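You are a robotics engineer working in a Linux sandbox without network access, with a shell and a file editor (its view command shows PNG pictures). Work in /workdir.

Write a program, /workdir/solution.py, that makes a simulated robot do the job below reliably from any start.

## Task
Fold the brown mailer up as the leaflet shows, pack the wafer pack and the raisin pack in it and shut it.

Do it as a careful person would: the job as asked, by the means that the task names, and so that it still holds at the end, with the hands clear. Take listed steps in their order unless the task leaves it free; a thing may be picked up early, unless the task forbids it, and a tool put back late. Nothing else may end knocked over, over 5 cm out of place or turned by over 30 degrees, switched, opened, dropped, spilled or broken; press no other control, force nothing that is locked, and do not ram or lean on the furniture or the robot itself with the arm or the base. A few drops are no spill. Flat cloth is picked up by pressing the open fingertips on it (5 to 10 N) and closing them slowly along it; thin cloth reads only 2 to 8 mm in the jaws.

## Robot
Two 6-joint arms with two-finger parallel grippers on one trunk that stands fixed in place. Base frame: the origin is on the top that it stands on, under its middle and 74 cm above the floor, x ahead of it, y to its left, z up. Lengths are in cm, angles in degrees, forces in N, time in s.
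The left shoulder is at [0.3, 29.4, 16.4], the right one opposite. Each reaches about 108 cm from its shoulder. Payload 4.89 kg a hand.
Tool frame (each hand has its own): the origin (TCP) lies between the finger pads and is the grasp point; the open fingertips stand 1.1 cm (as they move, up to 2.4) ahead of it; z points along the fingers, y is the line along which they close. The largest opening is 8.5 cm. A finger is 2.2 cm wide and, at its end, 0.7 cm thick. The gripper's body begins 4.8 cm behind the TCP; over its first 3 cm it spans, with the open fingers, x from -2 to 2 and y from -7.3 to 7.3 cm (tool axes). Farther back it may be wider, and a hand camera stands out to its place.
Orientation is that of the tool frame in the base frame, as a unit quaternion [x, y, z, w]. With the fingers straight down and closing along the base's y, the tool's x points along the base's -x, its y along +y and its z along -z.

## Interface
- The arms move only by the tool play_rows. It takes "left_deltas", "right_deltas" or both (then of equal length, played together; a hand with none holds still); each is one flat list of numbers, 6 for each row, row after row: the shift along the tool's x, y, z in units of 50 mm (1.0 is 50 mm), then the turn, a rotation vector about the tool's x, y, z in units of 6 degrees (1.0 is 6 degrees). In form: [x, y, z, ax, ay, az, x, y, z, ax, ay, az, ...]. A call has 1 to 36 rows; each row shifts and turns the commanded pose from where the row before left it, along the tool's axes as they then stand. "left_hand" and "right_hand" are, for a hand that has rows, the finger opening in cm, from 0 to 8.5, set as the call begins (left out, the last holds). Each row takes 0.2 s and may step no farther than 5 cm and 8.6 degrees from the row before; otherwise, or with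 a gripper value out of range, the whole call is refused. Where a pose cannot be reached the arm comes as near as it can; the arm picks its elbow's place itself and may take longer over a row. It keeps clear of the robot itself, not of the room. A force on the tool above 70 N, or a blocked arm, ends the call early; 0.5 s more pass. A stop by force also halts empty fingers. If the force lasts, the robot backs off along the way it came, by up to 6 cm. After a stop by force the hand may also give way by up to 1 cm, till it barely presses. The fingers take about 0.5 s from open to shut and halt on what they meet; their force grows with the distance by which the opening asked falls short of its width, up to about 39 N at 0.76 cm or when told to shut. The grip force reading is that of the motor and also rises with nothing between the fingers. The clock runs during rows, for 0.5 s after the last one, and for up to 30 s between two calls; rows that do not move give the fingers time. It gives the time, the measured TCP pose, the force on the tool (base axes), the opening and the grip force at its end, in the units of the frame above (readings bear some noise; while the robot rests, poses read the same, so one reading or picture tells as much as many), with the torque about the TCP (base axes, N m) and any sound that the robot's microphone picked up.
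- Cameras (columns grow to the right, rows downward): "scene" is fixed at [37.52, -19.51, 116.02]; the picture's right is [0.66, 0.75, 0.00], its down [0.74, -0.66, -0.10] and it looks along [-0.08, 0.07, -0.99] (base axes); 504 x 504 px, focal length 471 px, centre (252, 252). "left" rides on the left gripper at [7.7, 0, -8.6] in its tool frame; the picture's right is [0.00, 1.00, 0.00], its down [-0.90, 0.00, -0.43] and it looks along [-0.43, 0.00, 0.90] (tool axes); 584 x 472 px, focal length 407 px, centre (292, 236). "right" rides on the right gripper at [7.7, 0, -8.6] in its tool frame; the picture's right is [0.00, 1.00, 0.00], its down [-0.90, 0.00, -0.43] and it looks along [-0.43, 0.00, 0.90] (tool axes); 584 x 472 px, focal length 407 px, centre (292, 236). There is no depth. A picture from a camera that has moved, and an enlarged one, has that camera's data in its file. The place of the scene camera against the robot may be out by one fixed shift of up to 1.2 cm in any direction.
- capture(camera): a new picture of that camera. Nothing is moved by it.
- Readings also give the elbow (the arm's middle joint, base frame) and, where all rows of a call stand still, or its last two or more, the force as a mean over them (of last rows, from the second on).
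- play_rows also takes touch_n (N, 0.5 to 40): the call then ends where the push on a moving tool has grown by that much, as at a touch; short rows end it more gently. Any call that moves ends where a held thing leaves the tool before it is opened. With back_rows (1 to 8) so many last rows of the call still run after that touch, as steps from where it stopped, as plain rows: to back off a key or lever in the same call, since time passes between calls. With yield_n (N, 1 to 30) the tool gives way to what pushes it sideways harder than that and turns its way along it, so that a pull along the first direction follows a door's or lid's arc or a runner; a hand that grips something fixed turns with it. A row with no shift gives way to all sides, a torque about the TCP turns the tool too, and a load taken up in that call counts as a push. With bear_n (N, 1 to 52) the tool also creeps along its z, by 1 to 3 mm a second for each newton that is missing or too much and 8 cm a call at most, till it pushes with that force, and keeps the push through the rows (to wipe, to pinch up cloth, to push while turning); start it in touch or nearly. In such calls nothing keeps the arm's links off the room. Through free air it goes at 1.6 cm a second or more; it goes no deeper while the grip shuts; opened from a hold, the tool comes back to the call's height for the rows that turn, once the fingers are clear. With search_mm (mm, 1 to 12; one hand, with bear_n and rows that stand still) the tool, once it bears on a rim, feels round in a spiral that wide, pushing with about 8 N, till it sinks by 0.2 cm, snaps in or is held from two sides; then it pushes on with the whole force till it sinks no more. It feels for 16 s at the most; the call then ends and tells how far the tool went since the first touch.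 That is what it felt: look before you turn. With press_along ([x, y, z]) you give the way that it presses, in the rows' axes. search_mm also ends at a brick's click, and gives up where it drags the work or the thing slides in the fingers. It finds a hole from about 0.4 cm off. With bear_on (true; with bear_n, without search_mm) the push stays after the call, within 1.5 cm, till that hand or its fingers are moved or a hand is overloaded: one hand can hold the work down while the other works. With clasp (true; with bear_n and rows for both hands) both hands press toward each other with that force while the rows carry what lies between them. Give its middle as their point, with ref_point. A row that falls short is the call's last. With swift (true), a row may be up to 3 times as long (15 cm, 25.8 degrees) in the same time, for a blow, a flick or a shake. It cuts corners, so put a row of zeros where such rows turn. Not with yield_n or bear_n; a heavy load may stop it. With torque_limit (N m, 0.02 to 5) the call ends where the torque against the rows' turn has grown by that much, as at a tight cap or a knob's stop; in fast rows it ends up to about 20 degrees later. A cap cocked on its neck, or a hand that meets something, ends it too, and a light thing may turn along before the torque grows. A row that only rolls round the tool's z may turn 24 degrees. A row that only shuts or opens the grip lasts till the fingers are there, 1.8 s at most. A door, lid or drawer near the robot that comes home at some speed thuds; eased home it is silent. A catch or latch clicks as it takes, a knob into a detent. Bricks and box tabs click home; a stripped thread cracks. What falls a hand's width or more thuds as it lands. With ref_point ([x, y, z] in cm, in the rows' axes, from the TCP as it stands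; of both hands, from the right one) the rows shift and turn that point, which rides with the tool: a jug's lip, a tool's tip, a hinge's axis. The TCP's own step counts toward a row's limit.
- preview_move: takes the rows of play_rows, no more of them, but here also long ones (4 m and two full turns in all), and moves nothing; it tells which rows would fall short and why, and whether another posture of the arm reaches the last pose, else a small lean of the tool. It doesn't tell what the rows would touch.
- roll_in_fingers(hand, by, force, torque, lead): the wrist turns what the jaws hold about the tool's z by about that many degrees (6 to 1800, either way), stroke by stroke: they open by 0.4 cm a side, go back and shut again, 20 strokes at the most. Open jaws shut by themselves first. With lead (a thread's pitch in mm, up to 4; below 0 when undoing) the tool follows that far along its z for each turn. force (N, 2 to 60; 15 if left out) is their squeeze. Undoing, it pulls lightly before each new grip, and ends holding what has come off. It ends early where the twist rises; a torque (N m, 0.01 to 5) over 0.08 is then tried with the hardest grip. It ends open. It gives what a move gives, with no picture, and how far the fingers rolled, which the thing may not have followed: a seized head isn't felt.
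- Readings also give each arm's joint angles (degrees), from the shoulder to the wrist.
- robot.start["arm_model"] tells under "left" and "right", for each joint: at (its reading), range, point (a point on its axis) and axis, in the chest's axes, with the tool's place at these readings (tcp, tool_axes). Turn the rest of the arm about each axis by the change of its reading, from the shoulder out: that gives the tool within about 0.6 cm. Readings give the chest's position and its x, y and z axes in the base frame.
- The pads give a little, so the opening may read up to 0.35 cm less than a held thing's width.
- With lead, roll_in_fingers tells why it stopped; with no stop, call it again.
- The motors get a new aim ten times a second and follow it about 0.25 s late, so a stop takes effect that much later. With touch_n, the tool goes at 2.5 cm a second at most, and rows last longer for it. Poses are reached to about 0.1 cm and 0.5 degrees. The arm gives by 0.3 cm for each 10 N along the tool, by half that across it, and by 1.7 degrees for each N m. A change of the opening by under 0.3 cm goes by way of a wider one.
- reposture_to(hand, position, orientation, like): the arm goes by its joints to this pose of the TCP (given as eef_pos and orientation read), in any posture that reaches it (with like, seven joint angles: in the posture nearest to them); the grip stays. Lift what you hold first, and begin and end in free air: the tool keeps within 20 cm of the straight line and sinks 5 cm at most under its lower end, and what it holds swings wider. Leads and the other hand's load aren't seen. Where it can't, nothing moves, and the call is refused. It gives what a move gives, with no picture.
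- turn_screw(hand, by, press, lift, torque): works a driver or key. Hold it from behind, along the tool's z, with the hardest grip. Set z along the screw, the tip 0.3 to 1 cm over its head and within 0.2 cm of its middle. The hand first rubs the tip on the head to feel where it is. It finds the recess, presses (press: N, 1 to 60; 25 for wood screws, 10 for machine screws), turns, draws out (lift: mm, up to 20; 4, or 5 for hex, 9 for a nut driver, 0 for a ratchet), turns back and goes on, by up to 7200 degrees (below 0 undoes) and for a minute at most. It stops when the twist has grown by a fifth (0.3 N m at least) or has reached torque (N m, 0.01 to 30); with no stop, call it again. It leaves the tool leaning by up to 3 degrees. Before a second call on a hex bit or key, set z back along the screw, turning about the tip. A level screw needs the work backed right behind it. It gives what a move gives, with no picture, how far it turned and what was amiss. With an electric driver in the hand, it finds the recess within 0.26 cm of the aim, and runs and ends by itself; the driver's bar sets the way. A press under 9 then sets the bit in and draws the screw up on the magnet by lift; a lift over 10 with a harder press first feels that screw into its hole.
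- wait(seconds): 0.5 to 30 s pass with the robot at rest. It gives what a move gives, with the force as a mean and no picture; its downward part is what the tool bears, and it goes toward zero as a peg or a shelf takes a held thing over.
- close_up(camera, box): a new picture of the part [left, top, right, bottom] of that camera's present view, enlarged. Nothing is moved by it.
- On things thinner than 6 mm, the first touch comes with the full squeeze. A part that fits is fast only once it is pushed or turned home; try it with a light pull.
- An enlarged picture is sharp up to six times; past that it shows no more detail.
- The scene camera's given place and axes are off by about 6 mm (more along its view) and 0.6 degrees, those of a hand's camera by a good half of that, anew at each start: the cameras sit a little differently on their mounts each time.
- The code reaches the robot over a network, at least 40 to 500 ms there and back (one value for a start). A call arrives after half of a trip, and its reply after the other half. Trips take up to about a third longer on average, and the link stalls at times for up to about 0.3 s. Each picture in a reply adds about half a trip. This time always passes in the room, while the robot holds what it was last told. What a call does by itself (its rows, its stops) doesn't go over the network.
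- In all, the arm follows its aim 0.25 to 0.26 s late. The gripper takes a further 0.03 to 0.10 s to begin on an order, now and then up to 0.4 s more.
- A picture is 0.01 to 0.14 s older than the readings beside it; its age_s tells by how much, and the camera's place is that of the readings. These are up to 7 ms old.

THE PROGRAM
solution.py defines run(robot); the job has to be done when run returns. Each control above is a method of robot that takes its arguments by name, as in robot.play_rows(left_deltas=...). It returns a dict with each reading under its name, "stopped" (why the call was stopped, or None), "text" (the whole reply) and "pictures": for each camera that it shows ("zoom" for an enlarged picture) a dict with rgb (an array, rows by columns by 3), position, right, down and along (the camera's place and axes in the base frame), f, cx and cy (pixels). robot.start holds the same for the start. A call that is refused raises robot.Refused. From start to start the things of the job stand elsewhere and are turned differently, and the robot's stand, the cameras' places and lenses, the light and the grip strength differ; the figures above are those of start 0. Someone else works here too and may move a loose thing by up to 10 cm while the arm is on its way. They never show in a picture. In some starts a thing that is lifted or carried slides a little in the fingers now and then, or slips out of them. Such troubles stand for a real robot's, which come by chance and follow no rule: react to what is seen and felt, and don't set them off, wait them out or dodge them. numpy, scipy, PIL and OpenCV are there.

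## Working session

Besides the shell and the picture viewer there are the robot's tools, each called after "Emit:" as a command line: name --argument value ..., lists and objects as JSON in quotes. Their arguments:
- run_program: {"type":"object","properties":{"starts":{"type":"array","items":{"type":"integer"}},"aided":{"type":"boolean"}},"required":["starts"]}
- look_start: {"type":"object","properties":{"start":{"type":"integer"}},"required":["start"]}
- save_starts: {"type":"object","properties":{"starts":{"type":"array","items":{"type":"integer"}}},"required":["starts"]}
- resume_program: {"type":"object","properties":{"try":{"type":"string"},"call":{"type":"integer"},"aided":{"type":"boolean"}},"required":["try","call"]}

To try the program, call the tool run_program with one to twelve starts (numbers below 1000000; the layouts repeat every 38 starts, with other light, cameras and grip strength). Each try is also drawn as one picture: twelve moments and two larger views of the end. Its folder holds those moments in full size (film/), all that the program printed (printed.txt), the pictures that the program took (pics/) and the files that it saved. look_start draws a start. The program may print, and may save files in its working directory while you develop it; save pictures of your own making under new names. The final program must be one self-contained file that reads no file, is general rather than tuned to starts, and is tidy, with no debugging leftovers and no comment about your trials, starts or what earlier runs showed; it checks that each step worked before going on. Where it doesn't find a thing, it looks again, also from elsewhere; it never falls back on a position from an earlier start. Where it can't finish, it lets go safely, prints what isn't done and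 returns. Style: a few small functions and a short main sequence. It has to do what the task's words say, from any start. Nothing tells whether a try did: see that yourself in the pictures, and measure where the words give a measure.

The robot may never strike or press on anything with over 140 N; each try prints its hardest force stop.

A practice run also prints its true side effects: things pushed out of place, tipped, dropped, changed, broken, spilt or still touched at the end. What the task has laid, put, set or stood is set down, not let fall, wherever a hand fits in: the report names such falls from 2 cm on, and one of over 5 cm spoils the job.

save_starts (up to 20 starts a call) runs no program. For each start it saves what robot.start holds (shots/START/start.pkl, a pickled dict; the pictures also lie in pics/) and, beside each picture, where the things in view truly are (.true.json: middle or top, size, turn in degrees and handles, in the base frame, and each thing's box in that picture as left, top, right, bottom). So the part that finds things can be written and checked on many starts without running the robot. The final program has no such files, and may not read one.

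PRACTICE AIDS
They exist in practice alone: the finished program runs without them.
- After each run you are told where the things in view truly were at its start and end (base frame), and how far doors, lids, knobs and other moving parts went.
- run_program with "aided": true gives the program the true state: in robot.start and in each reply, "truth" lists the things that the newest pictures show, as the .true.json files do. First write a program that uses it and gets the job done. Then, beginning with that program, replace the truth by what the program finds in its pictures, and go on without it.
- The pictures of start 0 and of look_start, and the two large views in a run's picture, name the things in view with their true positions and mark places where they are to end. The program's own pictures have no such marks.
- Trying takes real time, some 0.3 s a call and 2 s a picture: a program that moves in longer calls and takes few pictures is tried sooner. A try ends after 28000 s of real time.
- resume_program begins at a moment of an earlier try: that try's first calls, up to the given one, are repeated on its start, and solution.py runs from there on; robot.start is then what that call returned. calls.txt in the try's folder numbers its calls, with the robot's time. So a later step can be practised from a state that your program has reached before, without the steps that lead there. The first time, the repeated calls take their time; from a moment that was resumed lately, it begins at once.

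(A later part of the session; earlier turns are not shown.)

```bash
cd /workdir; ls; ls dev | head -100; wc -l dev/prog.py; cat dev/sol.sh; ls runs | tail -8
```

```text
dev
pics
runs
shots
solution.py
start0
__pycache__
allmock.sh
body.py
exp.py
fold.py
geo.py
lay.py
lib.py
main.py
mock.py
plan.py
prog.py
prog_076.py
prog_086.py
prog_092.py
replay.py
seq.py
sheet.py
sol.sh
top.py
trace_dev.py
1221 dev/prog.py
# usage: sol.sh [try call]
if [ -n "$1" ]; then R="('$1',$2)"; else R=None; fi
cat > /workdir/solution.py <<F
import sys; sys.path.insert(0,'/workdir/dev')
import trace_dev
def run(robot): trace_dev.traced(robot,trace_dev.prog.run,$R)
F
089_start72
090_start72
091_start72
092_start72
093_start46
093_start70
094_start72
095_start70
```

```bash
cd /workdir; cp dev/prog.py dev/prog_095.py; sed -n 1,420p dev/prog.py
```

```text
"""Folds a roll-end mailer, puts the wafer pack and the raisin pack in it and shuts it.

Lengths are in cm, angles in degrees, and poses are 4x4 matrices. The mailer's frame lies on the
table under the middle of its floor, with X along the floor's long side and Y toward the lid.
Each step is written for a hand that works at +X; the other hand gets a mirrored frame.
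"""
import contextlib
import itertools
import re

import cv2
import numpy as np
from scipy.spatial.transform import Rotation


class Failure(Exception):
    """A step did not work."""


def check(ok, trouble):
    if not ok:
        raise Failure(trouble)


# ---------------------------------------------------------------- poses

inv = np.linalg.inv
FLIP_X, FLIP_Y = np.diag([-1.0, 1, 1, 1]), np.diag([1.0, -1, 1, 1])


def polar(angle):
    return np.array([np.cos(np.radians(angle)), np.sin(np.radians(angle))])


def move(x=0, y=0, z=0):
    return np.array([[1.0, 0, 0, x], [0, 1, 0, y], [0, 0, 1, z], [0, 0, 0, 1]])


def turn(i, j, angle):
    pose, (c, s) = np.eye(4), polar(angle)
    pose[i, i], pose[i, j], pose[j, i], pose[j, j] = c, -s, s, c
    return pose


def rx(angle):
    return turn(1, 2, angle)


def ry(angle):
    return turn(2, 0, angle)


def rz(angle):
    return turn(0, 1, angle)


def flat(x, y, yaw):
    return move(x, y) @ rz(yaw)


def unflat(pose):
    return np.array([pose[0, 3], pose[1, 3], np.degrees(np.arctan2(pose[1, 0], pose[0, 0]))])


def wrap(angle, period=360):
    return (angle + period / 2) % period - period / 2


def proper(pose):
    """The gripper is symmetric about its xz plane, so a mirrored pose has a real twin."""
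    return pose @ FLIP_Y if np.linalg.det(pose) < 0 else pose


def raised(pose, height):
    return move(z=max(0, height - pose[2, 3])) @ pose


def step(a, b):
    """Shift and rotation vector from a to b, in a's axes."""
    change = inv(a) @ b
    return change[:3, 3], Rotation.from_matrix(change[:3, :3]).as_rotvec(degrees=True)


def between(a, b, share):
    shift, spin = step(a, b)
    change = move(*shift * share)
    change[:3, :3] = Rotation.from_rotvec(spin * share, degrees=True).as_matrix()
    return a @ change


def line(start, goals, cm, deg):
    """The poses from start through the goals, in steps of at most that size."""
    path = [start]
    for goal in map(proper, goals):
        last = path[-1]
        shift, spin = step(last, goal)
        count = max(1, int(np.ceil(max(np.linalg.norm(shift) / cm, np.linalg.norm(spin) / deg))))
        path += [between(last, goal, (k + 1) / count) for k in range(count)]
    return path[1:]


def slide(*places, count=6):
    """Frames on the table through places given as (x, y, yaw)."""
    places = np.c_[np.array(places)[:, :2], np.unwrap([place[2] for place in places], period=360)]
    return [flat(*p) for a, b in zip(places, places[1:]) for p in np.linspace(a, b, count + 1)[1:]]


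def down(camera, toward=0, lean=0):
    """Fingers down, the camera at one azimuth and the wrist leaning toward another."""
    return rz(toward) @ ry(lean) @ rz(camera - toward) @ rx(180)


def tips(point, attitude, opening=0, finger=0):
    """The pose that puts one fingertip (finger = 1 or -1), or the middle between both, at a point."""
    ahead = 5.7 * np.sqrt(1 - (opening / 11.4 - 0.106) ** 2) - 3.29
    return move(*point) @ attitude @ move(0, -finger * opening / 2, -ahead)


# ---------------------------------------------------------------- the arms

BASE = np.array([6, 42, 16.4])
FLANGE = rz(180) @ rx(-90)
LIMITS = np.array([[-168, -93, 4, -64, -168, -173], [168, 110, 162, 271, 168, 173]])
CAPSULES = [  # link, from, to, radius
    (0, (0, 0, -14), (0, 0, 2), 6), (1, (0, 10, 0), (0, -2, 0), 6), (1, (0, 0, 0), (0, 0, 40), 5),
    (2, (0, -14, 0), (0, -2, 0), 5.5), (2, (0, 0, 1), (0, 0, 39), 3.8), (3, (0, 2, 0), (0, -12, 0), 4),
    (3, (-1, -12.7, 0), (11, -12.7, 0), 4), (5, (0, 0, -26.2), (0, 0, -14.2), 4),
    (5, (0, 0, -14), (0, 0, -8), 3.75), (5, (0, -4.3, -6.3), (0, 4.3, -6.3), 2.2),
    (5, (8, 0, -9.6), (8, 0, -9.7), 2), (5, (0, 0, -5), (0, 0, 0), 2), (5, (-3.7, 0, -9.6), (-3.6, 0, -9.6), 1)]
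BALLS = np.array([(link, radius, *p, 1) for link, a, b, radius in CAPSULES
                  for p in np.linspace(a, b, int(np.linalg.norm(np.subtract(a, b)) / 2) + 2)])
LINK = BALLS[:, 0].astype(int)
ASIDE = np.array([move(*place) @ down(90) for place in ((34, 36, 36), (38, 30, 58), (34, 48, 58), (25, 53, 58), (30, 18, 58), (18, 12, 62))])
GIVE = 0.03  # cm for each newton
LOW, HIGH = 14, 29  # the tool travels over the flat blank, or over the raised lid
POST = np.array([(0, 0, z, 5 if z <= 10 else 2) for z in range(0, 100, 2)], float)


def links(q):
    """The frames of the left arm's links; the right arm is its mirror image."""
    joints = [move(*BASE) @ rz(-q[0]), move(y=-13.8) @ ry(q[1]), move(0, 13.1, 42.5) @ ry(q[2]),
              move(z=39.2) @ ry(-q[3]), move(10, -12.7) @ rx(q[4]), move(y=-24.2) @ ry(q[5]) @ FLANGE]
    return np.array(list(itertools.accumulate(joints, np.matmul)))


def solve(pose):
    """The left arm's joint angles for a pose, elbow up, or None."""
    wrist = pose[:3, 3] - 24.2 * pose[:3, 2] - BASE
    radius = np.sqrt(max(wrist[0] ** 2 + wrist[1] ** 2 - 13.4 ** 2, 0))
    pan = wrap(np.degrees(np.arctan2(-13.4, radius) - np.arctan2(wrist[1], wrist[0])))
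    tool = rz(pan) @ pose
    bend = np.degrees(np.arccos(np.clip(-tool[1, 2], -1, 1)))
    pitch = np.degrees(np.arctan2(-tool[0, 2], -tool[2, 2]))
    roll = rx(-bend) @ ry(-pitch) @ tool @ FLANGE.T
    u, v = np.array([radius, wrist[2]]) - 10 * polar(-pitch)
    cosine = (u * u + v * v - 42.5 ** 2 - 39.2 ** 2) / (2 * 42.5 * 39.2)
    if radius == 0 or abs(cosine) > 1:
        return None
    elbow = np.degrees(np.arccos(cosine))
    shoulder = np.degrees(np.arctan2(u, v) - np.arctan2(39.2 * polar(elbow)[1], 42.5 + 39.2 * cosine))
    return np.array([pan, shoulder, elbow, (shoulder + elbow - pitch + 76) % 360 - 76, bend,
                     np.degrees(np.arctan2(roll[0, 2], roll[0, 0]))])


def gap(a, b):
    """The least distance between two sets of balls."""
    return (np.linalg.norm(a[:, None, :3] - b[None, :, :3], axis=2) - a[:, None, 3] - b[None, :, 3]).min(initial=99)


class Cell:
    """The robot, its last readings and what its arms have to keep clear of."""

    def __init__(self, robot):
        self.robot, self.reading = robot, robot.start
        self.hands = Hand(self, "left", np.eye(4)), Hand(self, "right", FLIP_Y)
        self.hands[0].other, self.hands[1].other = self.hands[::-1]
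        self.leaflet_feet = [34.5, -6.5]
        self.walls = np.array([[-28, -62], [60.5, 62]])
        self.box = np.empty((0, 4))
        self.height = LOW

    def wait(self, seconds):
        self.reading = self.robot.wait(seconds=seconds)

    def look(self, camera):
        """A new picture, sorted into colours, with the arms blanked out."""
        picture = dict(self.robot.capture(camera=camera)["pictures"][camera])
        arms = [hand.balls(hand.joints)[(LINK < 5) | (hand.name != camera)] for hand in self.hands]
        return sort_colours(picture, np.vstack(arms))


class Hand:
    def __init__(self, cell, name, side):
        self.cell, self.name, self.side, self.other = cell, name, side, None
        self.aim, self.clicks, self.load = self.pose, 0, 0

    @property
    def pose(self):
        pose = move(*self.cell.reading[self.name + "_eef_pos"])
        pose[:3, :3] = Rotation.from_quat(self.cell.reading[self.name + "_orientation"]).as_matrix()
        return pose

    @property
    def force(self):
        return np.array(self.cell.reading[self.name + "_contact_force"])

    @property
    def opening(self):
        return self.cell.reading[self.name + "_opening"]

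    @property
    def joints(self):
        return self.solve(self.pose)

    def facing(self, mailer):
        """The mailer's frame with +X toward this hand."""
        return mailer if mailer[1, 0] * self.side[1, 1] > 0 else mailer @ FLIP_X

    def mirror(self, place):
        """A place of the mailer that suits the left hand, as it suits this one."""
        return place if self.name == "left" else (place[0], -place[1], 180 - place[2])

    def solve(self, pose):
        return solve(proper(self.side @ pose))

    def balls(self, q):
        centres = np.einsum("nij,nj->ni", self.side @ links(q)[LINK], BALLS[:, 2:])
        return np.c_[centres[:, :3], BALLS[:, 1]]

    def clearances(self, pose, other):
        """The spare room to the joint limits, the arm itself, the post, the other arm, leaflet, walls, table and box."""
        q = self.solve(pose)
        if q is None:
            return np.full(9, -99.0)
        arm = self.balls(q)
        x, y, z, radius = arm[LINK > 1].T
        flat_place = np.c_[x, y]
        slopes = [(0.5 * z - np.sign(foot) * (x - foot)) / 1.12 for foot in self.cell.leaflet_feet]
        leaflet = np.max([np.min(slopes, axis=0), z - 27, abs(y) - np.where(x > 20, 44, 34)], axis=0)
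        return np.array([min((q - LIMITS[0]).min(), (LIMITS[1] - q).min()),
                         min(gap(arm[LINK == 3], arm[LINK <= 1]) - 4.4, gap(arm[LINK == 5], arm[LINK <= 1]) - 5.4),
                         gap(arm, POST) - 2, gap(arm, other) - 4.5, (leaflet - radius).min() + 0.5,
                         (np.minimum(flat_place - self.cell.walls[0], self.cell.walls[1] - flat_place).min(axis=1) - radius).min(),
                         (arm[LINK == 3] @ (0, 0, 1, -1)).min() - 3,
                         gap(arm[LINK < 5], self.cell.box) - 1, gap(arm[LINK == 5], self.cell.box) - 2])

    def room(self, path, other=None, hopeless=-9):
        """The least clearance along a path, with the other hand at a given pose or where it is. The tool may be in the box."""
        q, least = self.other.joints if other is None else self.other.solve(other), 2
        if q is None:
            return -99
        arm = self.other.balls(q)
        for pose in path[::-1]:
            least = min(least, self.clearances(pose, arm)[:-1].min())
            if least <= hopeless:
                return least
        return least if np.all(np.abs(np.diff([self.solve(pose)[5] for pose in path])) < 170) else -99

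    def route(self, start, goal, height):
        """A clear path by the joints that keeps the tool at or above a height. Detours grow from both ends till they meet."""
        def poses(a, b, spacing):
            return (raised(proper(self.side @ links(q)[-1]), height)
                    for q in np.linspace(a, b, int(np.abs(a - b).max() / spacing) + 2))

        def clear(a, b):
            return all((self.clearances(pose, other) >= need).all() for pose in poses(b, a, 4))
        other, random = self.other.balls(self.other.joints), np.random.default_rng(0)
        check(self.room([goal]) > -3 and self.solve(start) is not None, f"a pose is out of the {self.name} arm's reach")
        need = np.min([np.full(9, 0.5), self.clearances(start, other), self.clearances(goal, other)], axis=0) - 0.3
        trees = [[self.solve(start)]], [[self.solve(goal)]]
        for attempt in range(1500):
            own, others = trees[attempt % 2], trees[1 - attempt % 2]
            branch = own[random.integers(len(own)) * (attempt > 60)]
            branch = branch + [branch[-1] + random.normal(size=6) * (15, 15, 15, 15, 6, 6) * (attempt > 0)]
            if clear(*branch[-2:]):
                own.append(branch)
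                rest = min(others, key=lambda other: np.abs(other[-1] - branch[-1]).max() + 15 * len(other))
                if clear(branch[-1], rest[-1]):
                    postures = (branch + rest[::-1])[::-1 if attempt % 2 else 1]
                    return thinned([pose for a, b in zip(postures, postures[1:]) for pose in poses(a, b, 2)])
        raise Failure(f"no clear way for the {self.name} arm")

    def play(self, path, opening=None, **options):
        """Plays one row for each pose and returns the last reply. Goes on after a jolt that stops the other, holding hand."""
        if opening is not None:
            options[self.name + "_hand"] = float(opening)
        self.load, jolts, stops = 0, 0, 0
        while path:
            path = line(self.aim, path, 4.9, 8.5)
            poses = [self.aim] + path[:36]
            rows = np.ravel([np.r_[shift / 5, spin / 6] for shift, spin in map(step, poses, poses[1:])])
            reply = self.cell.reading = self.cell.robot.play_rows(**{self.name + "_deltas": rows.tolist()}, **options)
            text, stop, self.aim, path = reply["text"], reply["stopped"], poses[-1], path[36:]
            self.clicks += text.count("click")
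            if stop and "as much as was asked" in stop:
                way = self.aim[:3, 3] - poses[0][:3, 3]
                self.aim = between(poses[0], self.aim, (self.pose - poses[0])[:3, 3] @ way / (way @ way))
                break
            if stop or "out of reach" in text:
                self.aim = self.pose
            elif "bear_n" in options:
                self.aim = move(z=(self.pose - self.aim)[2, 3] - GIVE * self.force[2]) @ self.aim
            shift, spin = map(np.linalg.norm, step(self.aim, poses[-1]))
            check("out of reach" not in text or shift < 2 and spin < 6, f"the {self.name} arm fell short of a pose")
            if stop and "left the tool" not in stop:
                jolts, self.other.aim = jolts + 1, self.other.pose
                check(f"{self.other.name} hand" in stop and self.other.load and jolts < 3, stop)
                self.other.press(self.other.load)
            if stop:
                path, stops = poses[int(re.search(r"row (\d+)", stop)[1]) + (stops > 2):] + path, stops + 1
        return reply

    def go(self, *goals, cm=4, deg=7, still=0, **options):
        return self.play(line(self.aim, goals, cm, deg) + [goals[-1]] * still, **options)

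    def grip(self, opening):
        return self.play([self.aim] * 3, opening)

    def back_off(self, opening, distance=7):
        """Opens the jaws and draws them back along the fingers."""
        self.grip(opening)
        self.go(self.pose @ move(z=-distance))

    def travel(self, goal, opening=None, height=None):
        """Up, across by the joints and down to the goal."""
        height = height or self.cell.height
        start, end = raised(self.aim, height), raised(proper(goal), height)
        self.play([start] + self.route(start, end, height) + [end], opening)
        self.aim = self.pose
        self.go(goal)

    def rest(self):
        self.travel(self.side @ move(30, 25, 28) @ down(90))

    def make_way(self, other_path=()):
        """Goes high and aside, to where the other hand has most room for that path."""
        poses = [(self.side @ pose,) for pose in ASIDE]
        pose, = best(poses, lambda pose: min(self.room([pose]), self.other.room(other_path, pose)), "the arms are in each other's way")
        if np.abs(self.aim - proper(pose)).max() > 0.5:
            self.travel(pose)

    def bear(self, newtons, rows, **options):
        self.play([self.aim] * rows, bear_n=newtons, press_along=(-self.aim[2, :3]).tolist(), **options)

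    def press(self, newtons):
        """Presses down and keeps the push while the other hand works."""
        self.go(move(z=-0.7) @ self.aim, cm=0.12)
        self.bear(newtons, 5, bear_on=True)
        check(self.force[2] > newtons / 2, "nothing lay under the holding hand")
        self.load = newtons

    def holding(self, mailer):
        """A function that gives the mailer's frame as this hand gives way with it."""
        start = self.pose
        return lambda: move(*(self.pose - start)[:2, 3]) @ mailer


def thinned(path):
    """Drops the poses that a row of full length can step over."""
    kept = path[:1]
    for pose, following in zip(path[1:], path[2:]):
        shift, spin = step(kept[-1], following)
        if np.linalg.norm(shift) > 4.9 or np.linalg.norm(spin) > 8.5:
            kept.append(pose)
    return kept[1:] + path[-1:]


def best(options, room, trouble, enough=2):
    """The first option with enough room, or else the one with the most."""
    scored = []
    for option in options:
        scored.append((room(*option), option))
        if scored[-1][0] >= enough:
            break
    score, option = max(scored, key=lambda pair: pair[0])
    check(score > -0.5 or not trouble, trouble)
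    return option


# ---------------------------------------------------------------- seeing

HALF_BLANK = [(9, -11.87), (11.7, -11.5), (14.05, -10.05), (14.05, -5.85), (15.63, -5.78), (16.3, -5.35), (22.5, -5.1),
              (22.5, 5.1), (16.3, 5.35), (15.63, 5.78), (14.1, 5.85), (14.1, 10.05), (11.7, 11.5), (8.22, 12),
              (9.5, 12.55), (10.9, 13.4), (12.3, 14.8), (13.65, 16.7), (13.65, 20.2), (8.45, 22.2), (7.95, 22.89),
              (7.95, 27), (6.4, 28.55)]
BLANK = np.array([(x, y, 0.25) for x, y in HALF_BLANK + [(-x, y) for x, y in HALF_BLANK[::-1]]])
PACKS = {"wafer": (11.5, 4.0), "raisin": (6.2, 4.2)}


def placed(pose, points):
    return points @ pose[:3, :3].T + pose[:3, 3]


def project(picture, points):
    rays = points - picture["position"]
    scale = picture["f"] / np.maximum(rays @ picture["along"], 1)
    return np.stack([picture["cx"] - 0.5 + scale * (rays @ picture["right"]),
                     picture["cy"] - 0.5 + scale * (rays @ picture["down"])], axis=-1)


def unproject(picture, rows, columns, z):
    rays = (picture["along"] * picture["f"] + np.outer(columns + 0.5 - picture["cx"], picture["right"])
            + np.outer(rows + 0.5 - picture["cy"], picture["down"]))
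    return (picture["position"] + rays * (z - picture["position"][2]) / rays[:, 2:])[:, :2]


def sort_colours(picture, arms):
    """Adds a mask for each pack, and a map with 1 on card, -1 on the bare table and 0 where neither shows."""
    logs = np.log(cv2.GaussianBlur(picture["rgb"].astype(np.float32), (0, 0), 0.7) + 8)
    palest = logs.min(axis=2) >= np.percentile(logs.min(axis=2), 80)
    r, g, b = np.moveaxis(logs - np.median(logs[palest], axis=0), 2, 0)
    free = np.ones(r.shape, np.uint8)
    for *centre, radius in arms:
        depth = (centre - picture["position"]) @ picture["along"]
        if depth > radius:
            at = project(picture, np.array(centre)).astype(int).tolist()
            cv2.circle(free, at, int(picture["f"] * (radius + 1) / depth), 0, -1)
    card = (r - b > 0.19) & (r - g > 0.2 * (r - b)) & (r - g < 0.65 * (r - b)) & (g > -1.6)
    table = (abs(r - b) <= 0.19) & (abs(r - g) < 0.15) & (g > -0.9)
    wafer = (r - g > 0.45) & (r - b > 0.4) & (r - g > 0.72 * (r - b)) & (r > -1.8)
```

```bash
cd /workdir; sed -n 420,830p dev/prog.py
```

```text
    wafer = (r - g > 0.45) & (r - b > 0.4) & (r - g > 0.72 * (r - b)) & (r > -1.8)
    raisin = (r - g > 0.2) & (b - g > 0.3) & (b > -1.8)
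    free[cv2.morphologyEx((wafer | raisin).astype(np.uint8), cv2.MORPH_CLOSE, np.ones((15, 15))) > 0] = 0
    return dict(picture, card=(card.astype(np.float32) - table) * free, wafer=wafer, raisin=raisin)


def match(picture, shape, x, y, yaw, free):
    """The share of card less the share of bare table under a shape's outline, and their sum in pixels."""
    mask = np.zeros(picture["card"].shape, np.uint8)
    for panel in shape(free):
        corners = project(picture, placed(flat(x, y, yaw), panel))
        cv2.fillPoly(mask, [np.round(corners * 16).astype(np.int32)], 1, shift=4)
    under = picture["card"][mask > 0]
    return under.sum() / max(np.abs(under).sum(), 1), under.sum()


def climb(score, start, steps):
    """Pattern search for the highest score."""
    point, top = np.array(start, float), score(*start)
    for size in (1, 0.4, 0.15, 0.06):
        for _ in range(12):
            tried = [point + size * np.multiply(signs, steps) for signs in itertools.product((0, 1, -1), repeat=len(steps))
                     if 0 < np.count_nonzero(signs) < 3]
            value, near = max(((score(*p), p) for p in tried), key=lambda pair: pair[0])
            if value <= top:
                break
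            point, top = near, value
    return point


def search_blank(pictures):
    """The blank's rough place, as (x, y, yaw), anywhere on the table."""
    grid = np.stack(np.meshgrid(np.arange(-50.0, 80), np.arange(-80.0, 80), [0.25]), axis=-1)[:, :, 0]
    ground = np.clip(sum(cv2.remap(p["card"], project(p, grid).astype(np.float32), None, cv2.INTER_NEAREST)
                         for p in pictures), -1, 1)
    found = []
    for yaw in range(-180, 180, 4):
        shape = cv2.fillPoly(np.zeros((61, 61), np.float32), [np.round(placed(rz(yaw), BLANK)[:, :2] + 30).astype(np.int32)], 1)
        _, score, _, (x, y) = cv2.minMaxLoc(cv2.matchTemplate(ground, shape, cv2.TM_CCORR))
        found.append((score, (x - 20, y - 50, yaw)))
    return max(found)[1]


def view(hand, x, y, cameras, height=33):
    """A picture of that spot of the table from the hand's camera, or None where the arm can't get there."""
    poses = [(move(x, y) @ down(camera, toward, lean) @ move(7, 0, -height),)
             for toward, lean in ((0, 0), (0, 15), (-90, 20), (90, 20), (0, 30), (-45, 35), (45, 35)) for camera in cameras]
    try:
        hand.travel(*best(poses, lambda pose: hand.room([pose]), "no view"), 8.5)
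    except Failure:
        return None
    return hand.cell.look(hand.name)


def blank_shape(front=0, flap=0):
    """The blank with front wall and tuck flap at these angles. Its free parameter is its height, for the camera's errors."""
    y = BLANK[:, 1]
    panels = [BLANK[(y >= -5.85) & (y <= 22.89)], placed(move(y=-5.65) @ rx(-front) @ move(y=5.65), BLANK[y <= -5.85]),
              placed(move(y=22.89) @ rx(flap) @ move(y=-22.89), BLANK[y >= 22.89])]
    return lambda z: [panel + (0, 0, z) for panel in panels]


def box_shape(slope):
    """The folded box. Its free parameter is by how much its lid stands higher than that, in units of 8 degrees."""
    foot = np.array([(9.45, -5.8, 0), (9.45, 5.8, 0), (-9.45, 5.8, 0), (-9.45, -5.8, 0)])
    rim = foot * (1, 1.11, 1) + (0, 0, 6.4)
    body = [rim] + [np.array([foot[i - 1], foot[i], rim[i], rim[i - 1]]) for i in range(4)]
    plate = np.array([(8.3, 0, 0), (8.3, 1, 0), (-8.3, 1, 0), (-8.3, 0, 0)])
    wing = np.array([(8.3, y - 11.93, x - 8.3) for x, y in HALF_BLANK[13:20]])
    top = [plate * (1, 10.96, 1), wing, wing * (-1, 1, 1), placed(move(y=10.96) @ rx(65), plate * (0.9, 5.66, 1))]
    return lambda more: body + [placed(lid(np.eye(4), max(slope + 8 * more, 0)), panel)
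                                for panel in top[:1 if slope + 8 * more < 20 else 4]]


def fit(picture, shape, place):
    """The x, y, yaw and free parameter near a place at which the shape covers most card."""
    return climb(lambda *p: match(picture, shape, *p)[1], (*place, 0)[:4], (1, 1, 2, 1))


def measure(hand, place, shapes, least_share):
    """The best fitting shape's index and fit from two opposite views, in which the camera's own errors cancel, or None."""
    hand.other.make_way()
    pictures = []
    for camera in np.array([90, -90]) * hand.side[1, 1]:
        pictures.append(view(hand, *(flat(*place) @ move(y=5))[:2, 3], [camera]))
        if not pictures[-1]:
            return None
    fits = np.array([[fit(picture, shape, place) for picture in pictures] for shape in shapes])
    scores = np.array([[match(picture, shape, *p) for picture, p in zip(pictures, pair)] for shape, pair in zip(shapes, fits)])
    index = scores[:, :, 1].sum(axis=1).argmax()
    if scores[index, :, 0].min() > least_share and np.ptp(fits[index, :, :3], axis=0).max() < 2.5:
        return index, fits[index].mean(axis=0)
    return None


def find_blank(cell, shape, place=None):
    """The blank's frame, looked for first where it is expected."""
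    for attempt in range(5):
        if place is None:
            for hand in cell.hands:
                hand.rest()
            pictures = [cell.look(camera) for camera in ("scene", "left", "right")]
            pictures.append(attempt and view(cell.hands[attempt % 2], 18, 0, (90, -90), 45))
            place = search_blank([picture for picture in pictures if picture])
        found, place = measure(cell.hands[(attempt + int(place[1] > 0)) % 2], place, [shape], 0.92), None
        if found:
            return flat(*found[1][:3])
    raise Failure("the blank was not found")


def find_box(hand, mailer, slopes):
    """The box's frame, which stays as given unless it is seen to be off, and its lid's slope, which is near one of these."""
    place = unflat(mailer)
    for attempt in range(3):
        found = measure(hand.other if attempt == 1 else hand, place, [box_shape(slope) for slope in slopes], 0.8)
        if found:
            index, (*place, more) = found
            moved = (abs(place - unflat(mailer)) > (0.6, 0.6, 3)).any()
            return flat(*place) if moved else mailer, slopes[index] + 8 * more
        hand.make_way()
        place = fit(hand.cell.look("scene"), box_shape(slopes[0]), place)[:3]
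    raise Failure("the box was not found")


def spot_pack(picture, name, z=0.9):
    """The pack's frame in a picture and whether all of it shows, or None."""
    rows, columns = np.nonzero(cv2.morphologyEx(picture[name].astype(np.uint8), cv2.MORPH_OPEN, np.ones((2, 2)), anchor=(0, 0)))
    points = unproject(picture, rows - 0.5, columns - 0.5, z)
    points = points[(abs(points - (20, 0)) < (45, 80)).all(axis=1)]
    if len(points) < 12:
        return None
    points = points[np.linalg.norm(points - np.median(points, axis=0), axis=1) < PACKS[name][0] * 0.8]
    if len(points) < 12:
        return None
    centre, size, yaw = cv2.minAreaRect(points.astype(np.float32))
    excess = np.sort(size)[::-1] - PACKS[name]
    return flat(*centre, yaw + 90 * (size[0] < size[1])), bool((excess > -0.5).all() and (excess < 1.8).all())


def find_pack(cell, name):
    """The pack's frame; the hands' cameras look wherever the scene camera's picture is not enough."""
    seen = spot_pack(cell.look("scene"), name)
    spots = [(x, y * sign) for x, y in ((14, 28), (22, 46), (24, 0), (0, 24)) for sign in (1, -1)]
    for attempt in range(12):
        if seen and seen[1]:
            return seen[0]
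        x, y = seen[0][:2, 3] if seen else spots[attempt % len(spots)]
        hand = cell.hands[(attempt // 2 + (y < 0)) % 2 if seen else int(y < 0)]
        hand.other.make_way()
        picture = view(hand, x, y, np.roll([-90, 180, 90], attempt if seen else 0) * hand.side[1, 1])
        seen = spot_pack(picture, name) if picture else seen
    raise Failure(f"the {name} pack was not found")


# ---------------------------------------------------------------- moving the packs

def grasps(name, boxed):
    """Tool poses in the pack's frame, each with the width between the jaws. Those for the box are square and lean less."""
    length, width = PACKS[name]
    sides = [(0, width), (180, width)] * (name == "wafer" or not boxed) + [(90, length), (-90, length)] * (name == "raisin")
    leans = (0, 15, 30, -15, 42, 55) if not boxed else (0, 15, 30, -12) if name == "wafer" else (0, 8, -8)
    skews = [(0, 0)] if boxed else itertools.product((0, 20, -20, 38, -38), (0, 3.5, -3.5) if name == "wafer" else (0,))
    for (twist, along), lean, (camera, span) in itertools.product(skews, leans, sides):
        yield tips((along, 0, 0.45 + 1.1 * abs(polar(lean)[1])), down(camera + twist, camera + twist + 180, lean), span), span


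def plan_carry(cell, name, pack, goals, boxed):
    """A hand, its grasp, the jaws' span and the pack's frames on the way to one of the goals, or None.

    A goal is the pack's final yaw and the places that it passes.
    """
    x, y, yaw = unflat(pack)
    ways = [[move(z=3) @ frame for frame in slide((x, y, yaw), *[(*place, yaw + spin) for place in places], count=5)]
            for final, *places in goals for spin in sorted((final - yaw) % 180 - np.array([0, 180]), key=abs)]
    for need, (grasp, span), hand in itertools.product((0.7, -0.5), grasps(name, boxed), cell.hands[::1 if y > 0 else -1]):
        start = [raised(pack @ grasp @ move(z=-11), LOW)] + [pack @ grasp @ move(z=z) for z in (-11, -5, 0)]
        asides = [pose for pose in hand.other.side @ ASIDE if hand.room(start, pose, need) > need]
        for way, aside in itertools.product(ways, asides):
            if hand.room(start + [frame @ grasp for frame in way] + [move(z=-3) @ way[-1] @ grasp], aside, need) > need:
                return hand, grasp, span, way
    return None


def pick(name, pack, hand, grasp, span, way):
    """Looks at the pack from close by and takes it. Returns whether it is held, and its frame where that is known."""
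    hand.make_way()
    hand.other.make_way([pack @ grasp @ move(z=-11), pack @ grasp] + [frame @ grasp for frame in way])
    hand.travel(pack @ grasp @ move(z=-11), 8.5)
    seen = spot_pack(hand.cell.look(hand.name), name)
    if not seen or not seen[1]:
        hand.make_way()
        return False, None
    x, y, spin = unflat(seen[0]) - unflat(pack)
    pack = flat(*unflat(pack) + (x, y, wrap(spin, 180)))
    if np.hypot(x, y) > 3.5 or abs(wrap(spin, 180)) > 12 or hand.room([pack @ grasp]) < -0.8:
        return False, pack
    hand.go(pack @ grasp @ move(z=-3))
    if not hand.go(pack @ grasp, cm=0.5, touch_n=5)["stopped"]:
        hand.grip(span - 0.7)
        if hand.opening > span - 0.5:
            return True, None
    hand.back_off(8.5, 11)
    return False, pack


def carry(hand, span, poses, goal):
    """Lifts the pack, moves it through the poses and sets it down at the goal, unless it is lost on the way."""
    hand.go(move(z=3) @ hand.aim, *poses, cm=3, deg=6)
    if hand.opening > span - 0.5:
        hand.go(move(z=1) @ goal, cm=2)
        hand.go(move(z=-0.4) @ goal, cm=0.25, touch_n=3)
    return hand.opening > span - 0.5


def lay(hand, grasp, span, way):
    """Sets the held pack on the table at the end of its way."""
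    kept = carry(hand, span, [frame @ grasp for frame in way], move(z=-3) @ way[-1] @ grasp)
    hand.back_off(8.5)
    hand.make_way()
    return kept


def move_pack(cell, name, goals, deliver=lay):
    """Takes the pack to one of goals(side); where no one grasp will do, it is first laid in the open. Returns the hand."""
    pack = None
    for _ in range(9):
        pack = find_pack(cell, name) if pack is None else pack
        side = np.sign(pack[1, 3])
        cell.walls[:, 1] = min(cell.walls[0, 1], pack[1, 3] - 8), max(cell.walls[1, 1], pack[1, 3] + 8)
        direct = plan_carry(cell, name, pack, goals(side), deliver is not lay)
        plan = direct or plan_carry(cell, name, pack, [(unflat(pack)[2] + spin, (27, 27 * side)) for spin in (0, 45, -45, 90)], False)
        check(plan, f"there is no way to take the {name} pack")
        held, pack = pick(name, pack, *plan)
        if held and (deliver if direct else lay)(*plan) and direct:
            return plan[0]
    raise Failure(f"the {name} pack could not be moved")


def park(cell, name):
    """Sets the pack down beside the working area, if it can be, turned so that it is easily taken again."""
    easy = 90 * (name == "raisin")
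    move_pack(cell, name, lambda side: [(easy + spin, *[(27, 30 * side)] * via, (28, 45.5 * side))
                                        for spin in (0, 30, -30, 60, -60, 90) for via in (0, 1)])


def in_the_way(name, pack, frames):
    """Whether the blank, at any of these frames, comes near the pack."""
    length, width = PACKS[name]
    rim = placed(pack, np.array([(x * length, y * width, 0) for x in np.linspace(-0.5, 0.5, 5) for y in (-0.5, 0.5)]))
    outline = BLANK[:, :2].astype(np.float32)
    return any(cv2.pointPolygonTest(outline, point, True) > -3
               for frame in frames for point in placed(inv(frame), rim)[:, :2].tolist())


# ---------------------------------------------------------------- lifting flaps

HINGE = np.array([0, 0.2])


class Flap:
    """A flat panel beyond a crease. The crease's frame has its x along the panel; camera is 1 or -1."""

    def __init__(self, crease, length, camera):
        self.crease, self.length, self.camera = crease, length, camera

    def at(self, point, lean=6, opening=5, tip=1):
        """Jaws across the crease, with the outer fingertip (1), the inner one (-1) or their middle (0) at (x, z)."""
        return self.crease @ tips((point[0], 0, point[1]), down(90 * self.camera, 0, lean), opening, tip * self.camera)

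    def under(self, angle, hinge=HINGE):
        """The outer pad under the panel's edge, with the panel at that angle."""
        return self.at(hinge + 0.15 * polar(angle - 90) + self.length * polar(angle) - 2.2 * polar(max(angle, 85)), 5)

    def pinch(self, angle=90):
        return self.at(HINGE + (self.length - 2.6) * polar(angle), 90 - angle, 0.3, 0)


def land(hand, flap, height):
    """Sets the outer fingertip on the table just beyond the flap's edge and returns its (x, z)."""
    x = flap.length + 0.5
    hand.travel(flap.at((x, 1.2)), 5, height)
    for _ in range(6):
        hand.go(flap.at((x, 0.7)))
        if not hand.go(flap.at((x, -0.3)), cm=0.12, touch_n=3)["stopped"]:
            return x, 0.02
        z = (hand.pose - flap.at((x, 0)))[2, 3]
        if z < 0.18:
            return x, z
        hand.go(flap.at((x, 0.7)))
        x += 0.4
    raise Failure("no edge was felt")


def bear_on_edge(hand, flap, x, least, z, opening):
    """Slides the fingertip in along the table until it bears on the edge. Returns its x, and the edge's if it was met."""
    hand.go(flap.at((x, z - 0.12), opening=opening), cm=0.3)
    x, z, stiffness = x - 0.85, z - 0.12, 21
    for _ in range(8):
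        hand.go(flap.at((x, z), opening=opening), cm=0.25, still=2)
        push, _, load = hand.force @ flap.crease[:3, :3]
        if push > 14.5:
            return x, x + push / stiffness
        if x <= least:
            break
        x, z = max(least, x - min(0.5, (17 - push) / stiffness)), z - 0.03 * max(0, 3 - load)
    return x, None


def take(hand, flap):
    """Raises the flap on the pad under it and pinches it upright. Returns whether it is held."""
    hand.go(*[flap.under(angle) for angle in (37, 50, 62, 74, 85, 62)], flap.pinch(), cm=1.3)
    hand.grip(0)
    return hand.opening > 0.1


def scoop(hand, flap, height=LOW):
    """Lifts the flap by a pad pressed against its edge, gets the pad under it and takes it. Moves the crease to where it is felt.

    A flap that slips off stays partly raised, so further passes take it with wider jaws.
    """
    beyond, table = land(hand, flap, height)
    least, felt = beyond - 3, False
    for opening in 5, 7, 7, 7, 7:
        def arc(angle, radius):
            return flap.at((0, table + 0.12) + radius * polar(angle) + 0.12 * polar(angle - 90), opening=opening)
        if opening > 5:
            hand.go(*[flap.at(point, opening=7) for point in ((3.5, 7), (beyond, 6), (beyond, 0.5))], cm=1.5, opening=7)
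        x, edge = bear_on_edge(hand, flap, beyond, least, table, opening)
        if edge and not felt:
            flap.crease = flap.crease @ move(edge - flap.length)
            x, beyond, felt = x + flap.length - edge, flap.length + 0.6, True
        least = x - 0.3 if felt else least
        hand.play([arc(a, x + np.interp(a, (0, 10, 30, 68), (0, -0.12, -0.12, 0.22))) for a in (*range(2, 20, 3), *range(20, 69, 6))])
        hand.go(*[arc(a, flap.length + out) for a, out in ((66, 0.8), (45, 1.3), (20, 1.1))], cm=1.5)
        hand.go(flap.under(25), cm=1.5, opening=5)
        if take(hand, flap):
            return
    raise Failure("a flap could not be lifted")


def hold_pose(x, y, camera, lean):
    """Both open fingertips on the flat card."""
    return tips((x, y, 0.3 + 1.1 * polar(lean)[1]), down(camera, camera, lean), 8.5)


def hold(hand, mailer, pose, opening=8.5):
    hand.travel(move(z=0.5) @ mailer @ pose, opening)
    hand.press(40)
    return hand.holding(mailer)


# ---------------------------------------------------------------- bringing the blank to its place

# The mailer's places, as they suit the left hand: for the walls and the first side, the second side, the wings and the packing.
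# The first set is for a table with the leaflet behind the post, the second for one with the leaflet ahead of it.
STATIONS = [[(27, 16, 84), (27, -16, 89), (27, -7, 50), (25, -4, 115)],
            [(21.3, 17.5, 88), (21.5, -16, 89), (19, -7, 45), (21.5, -4, 115)]]
HALF_TURN = [(8, 1, -50), (9.5, -6, 0), (13, 1, 45), (19, 15, 88)]


def plan_drag(hand, mailer, places):
    """How this hand can pinch the blank and drag it through the places while the other one holds it at first.

    Gives the holding pose, the flap, and the poses of the drag.
    """
    other, facing = hand.other, hand.facing(mailer)
    if mailer[0, 1] > 0:
        holds = [hold_pose(x, y, camera, lean) for y in (15, 10, 4) for x in (0, -5) for camera in (-90, 180) for lean in (20, 35)]
        flaps = [Flap(facing @ flat(x, 22.89, 90), 5.66, camera) for x in (0, -3, 3) for camera in (1, -1)]
    else:
        holds = [hold_pose(x, y, 180, lean) for y in (2, -0.4, 5.5) for x in (-1, -4, -7) for lean in (20, 32)]
        flaps = [Flap(facing @ flat(x, -5.65, -90), 6.22, 1) for x in (3, 6)]
    frames = [mailer] + slide(unflat(mailer), *places)

    def spare(path):
        return hand.room(path + [raised(path[-1], LOW)], other.side @ ASIDE[0])
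    paths = {flap: best([([frame @ inv(mailer) @ flap.pinch(angle) for frame in frames],) for angle in (54, 72, 90)],
                        spare, None, 0.8)[0] for flap in flaps}
    dragging = {flap: spare(path) for flap, path in paths.items()}

    def room(pose, flap):
        leaving = [between(raised(proper(pose), LOW), proper(other.side @ ASIDE[0]), share) for share in (0.2, 0.4, 0.6)]
        return min(dragging[flap], other.room([pose, move(z=-1.5) @ pose], hand.side @ ASIDE[0]), other.room(leaving, paths[flap][0]) + 2,
                   hand.room([flap.at((flap.length + 0.5, 0)), flap.pinch(), paths[flap][0]], pose))
    in_line = sorted(itertools.product(facing @ holds, flaps), key=lambda pair: abs((inv(pair[1].crease) @ pair[0])[1, 3]) // 5)
    pose, flap = best(in_line, room, None, 0.8)
    return (hand, pose, flap, paths[flap]) if room(pose, flap) > -0.5 else None


def nudge(cell, mailer):
    """Draws the blank toward the middle of the table with two fingertips."""
    x, y, _ = unflat(mailer @ move(y=14 if mailer[0, 1] > 0 else -2))
    way = np.array([(18 if mailer[0, 1] > 0 else 26) - x, np.clip(y, -12, 12) - y])
    poses = [mailer @ hold_pose(*spot, camera, lean) for spot in ((0, 14), (0, 0), (14, 0), (-14, 0))
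             for lean in (0, 20) for camera in (0, 180, -90, 90)]
    hand, pose = best(itertools.product(cell.hands, poses), lambda hand, pose: hand.room(
        [move(z=-0.7) @ pose, move(*1.5 * way, -0.7) @ pose], hand.other.side @ ASIDE[0]), "the blank is out of reach")
    hand.other.make_way([pose, move(*1.5 * way) @ pose])
    hand.travel(move(z=0.5) @ pose, 8.5)
    hand.press(15)
    hand.go(move(*1.5 * way) @ hand.aim, cm=1)


def drag_blank(cell, shape, mailer, ways, packs):
    """Clears the packs away, pinches the blank by one end and drags it along that hand's way. Returns its last place."""
    for attempt in range(5):
        mailer = find_blank(cell, shape, unflat(mailer)) if attempt else mailer
        before = fit(cell.look("scene"), shape, unflat(mailer))
        hands = cell.hands[::1 if mailer[1, 3] > (0 if mailer[0, 1] > 0 else -99) else -1]
        plan = next(filter(None, (plan_drag(hand, mailer, ways[hand]) for hand in hands)), None)
        swept = [mailer, flat(25, -6, 90), flat(25, 6, 90), *slide(unflat(mailer), *ways[plan[0] if plan else hands[0]])]
```

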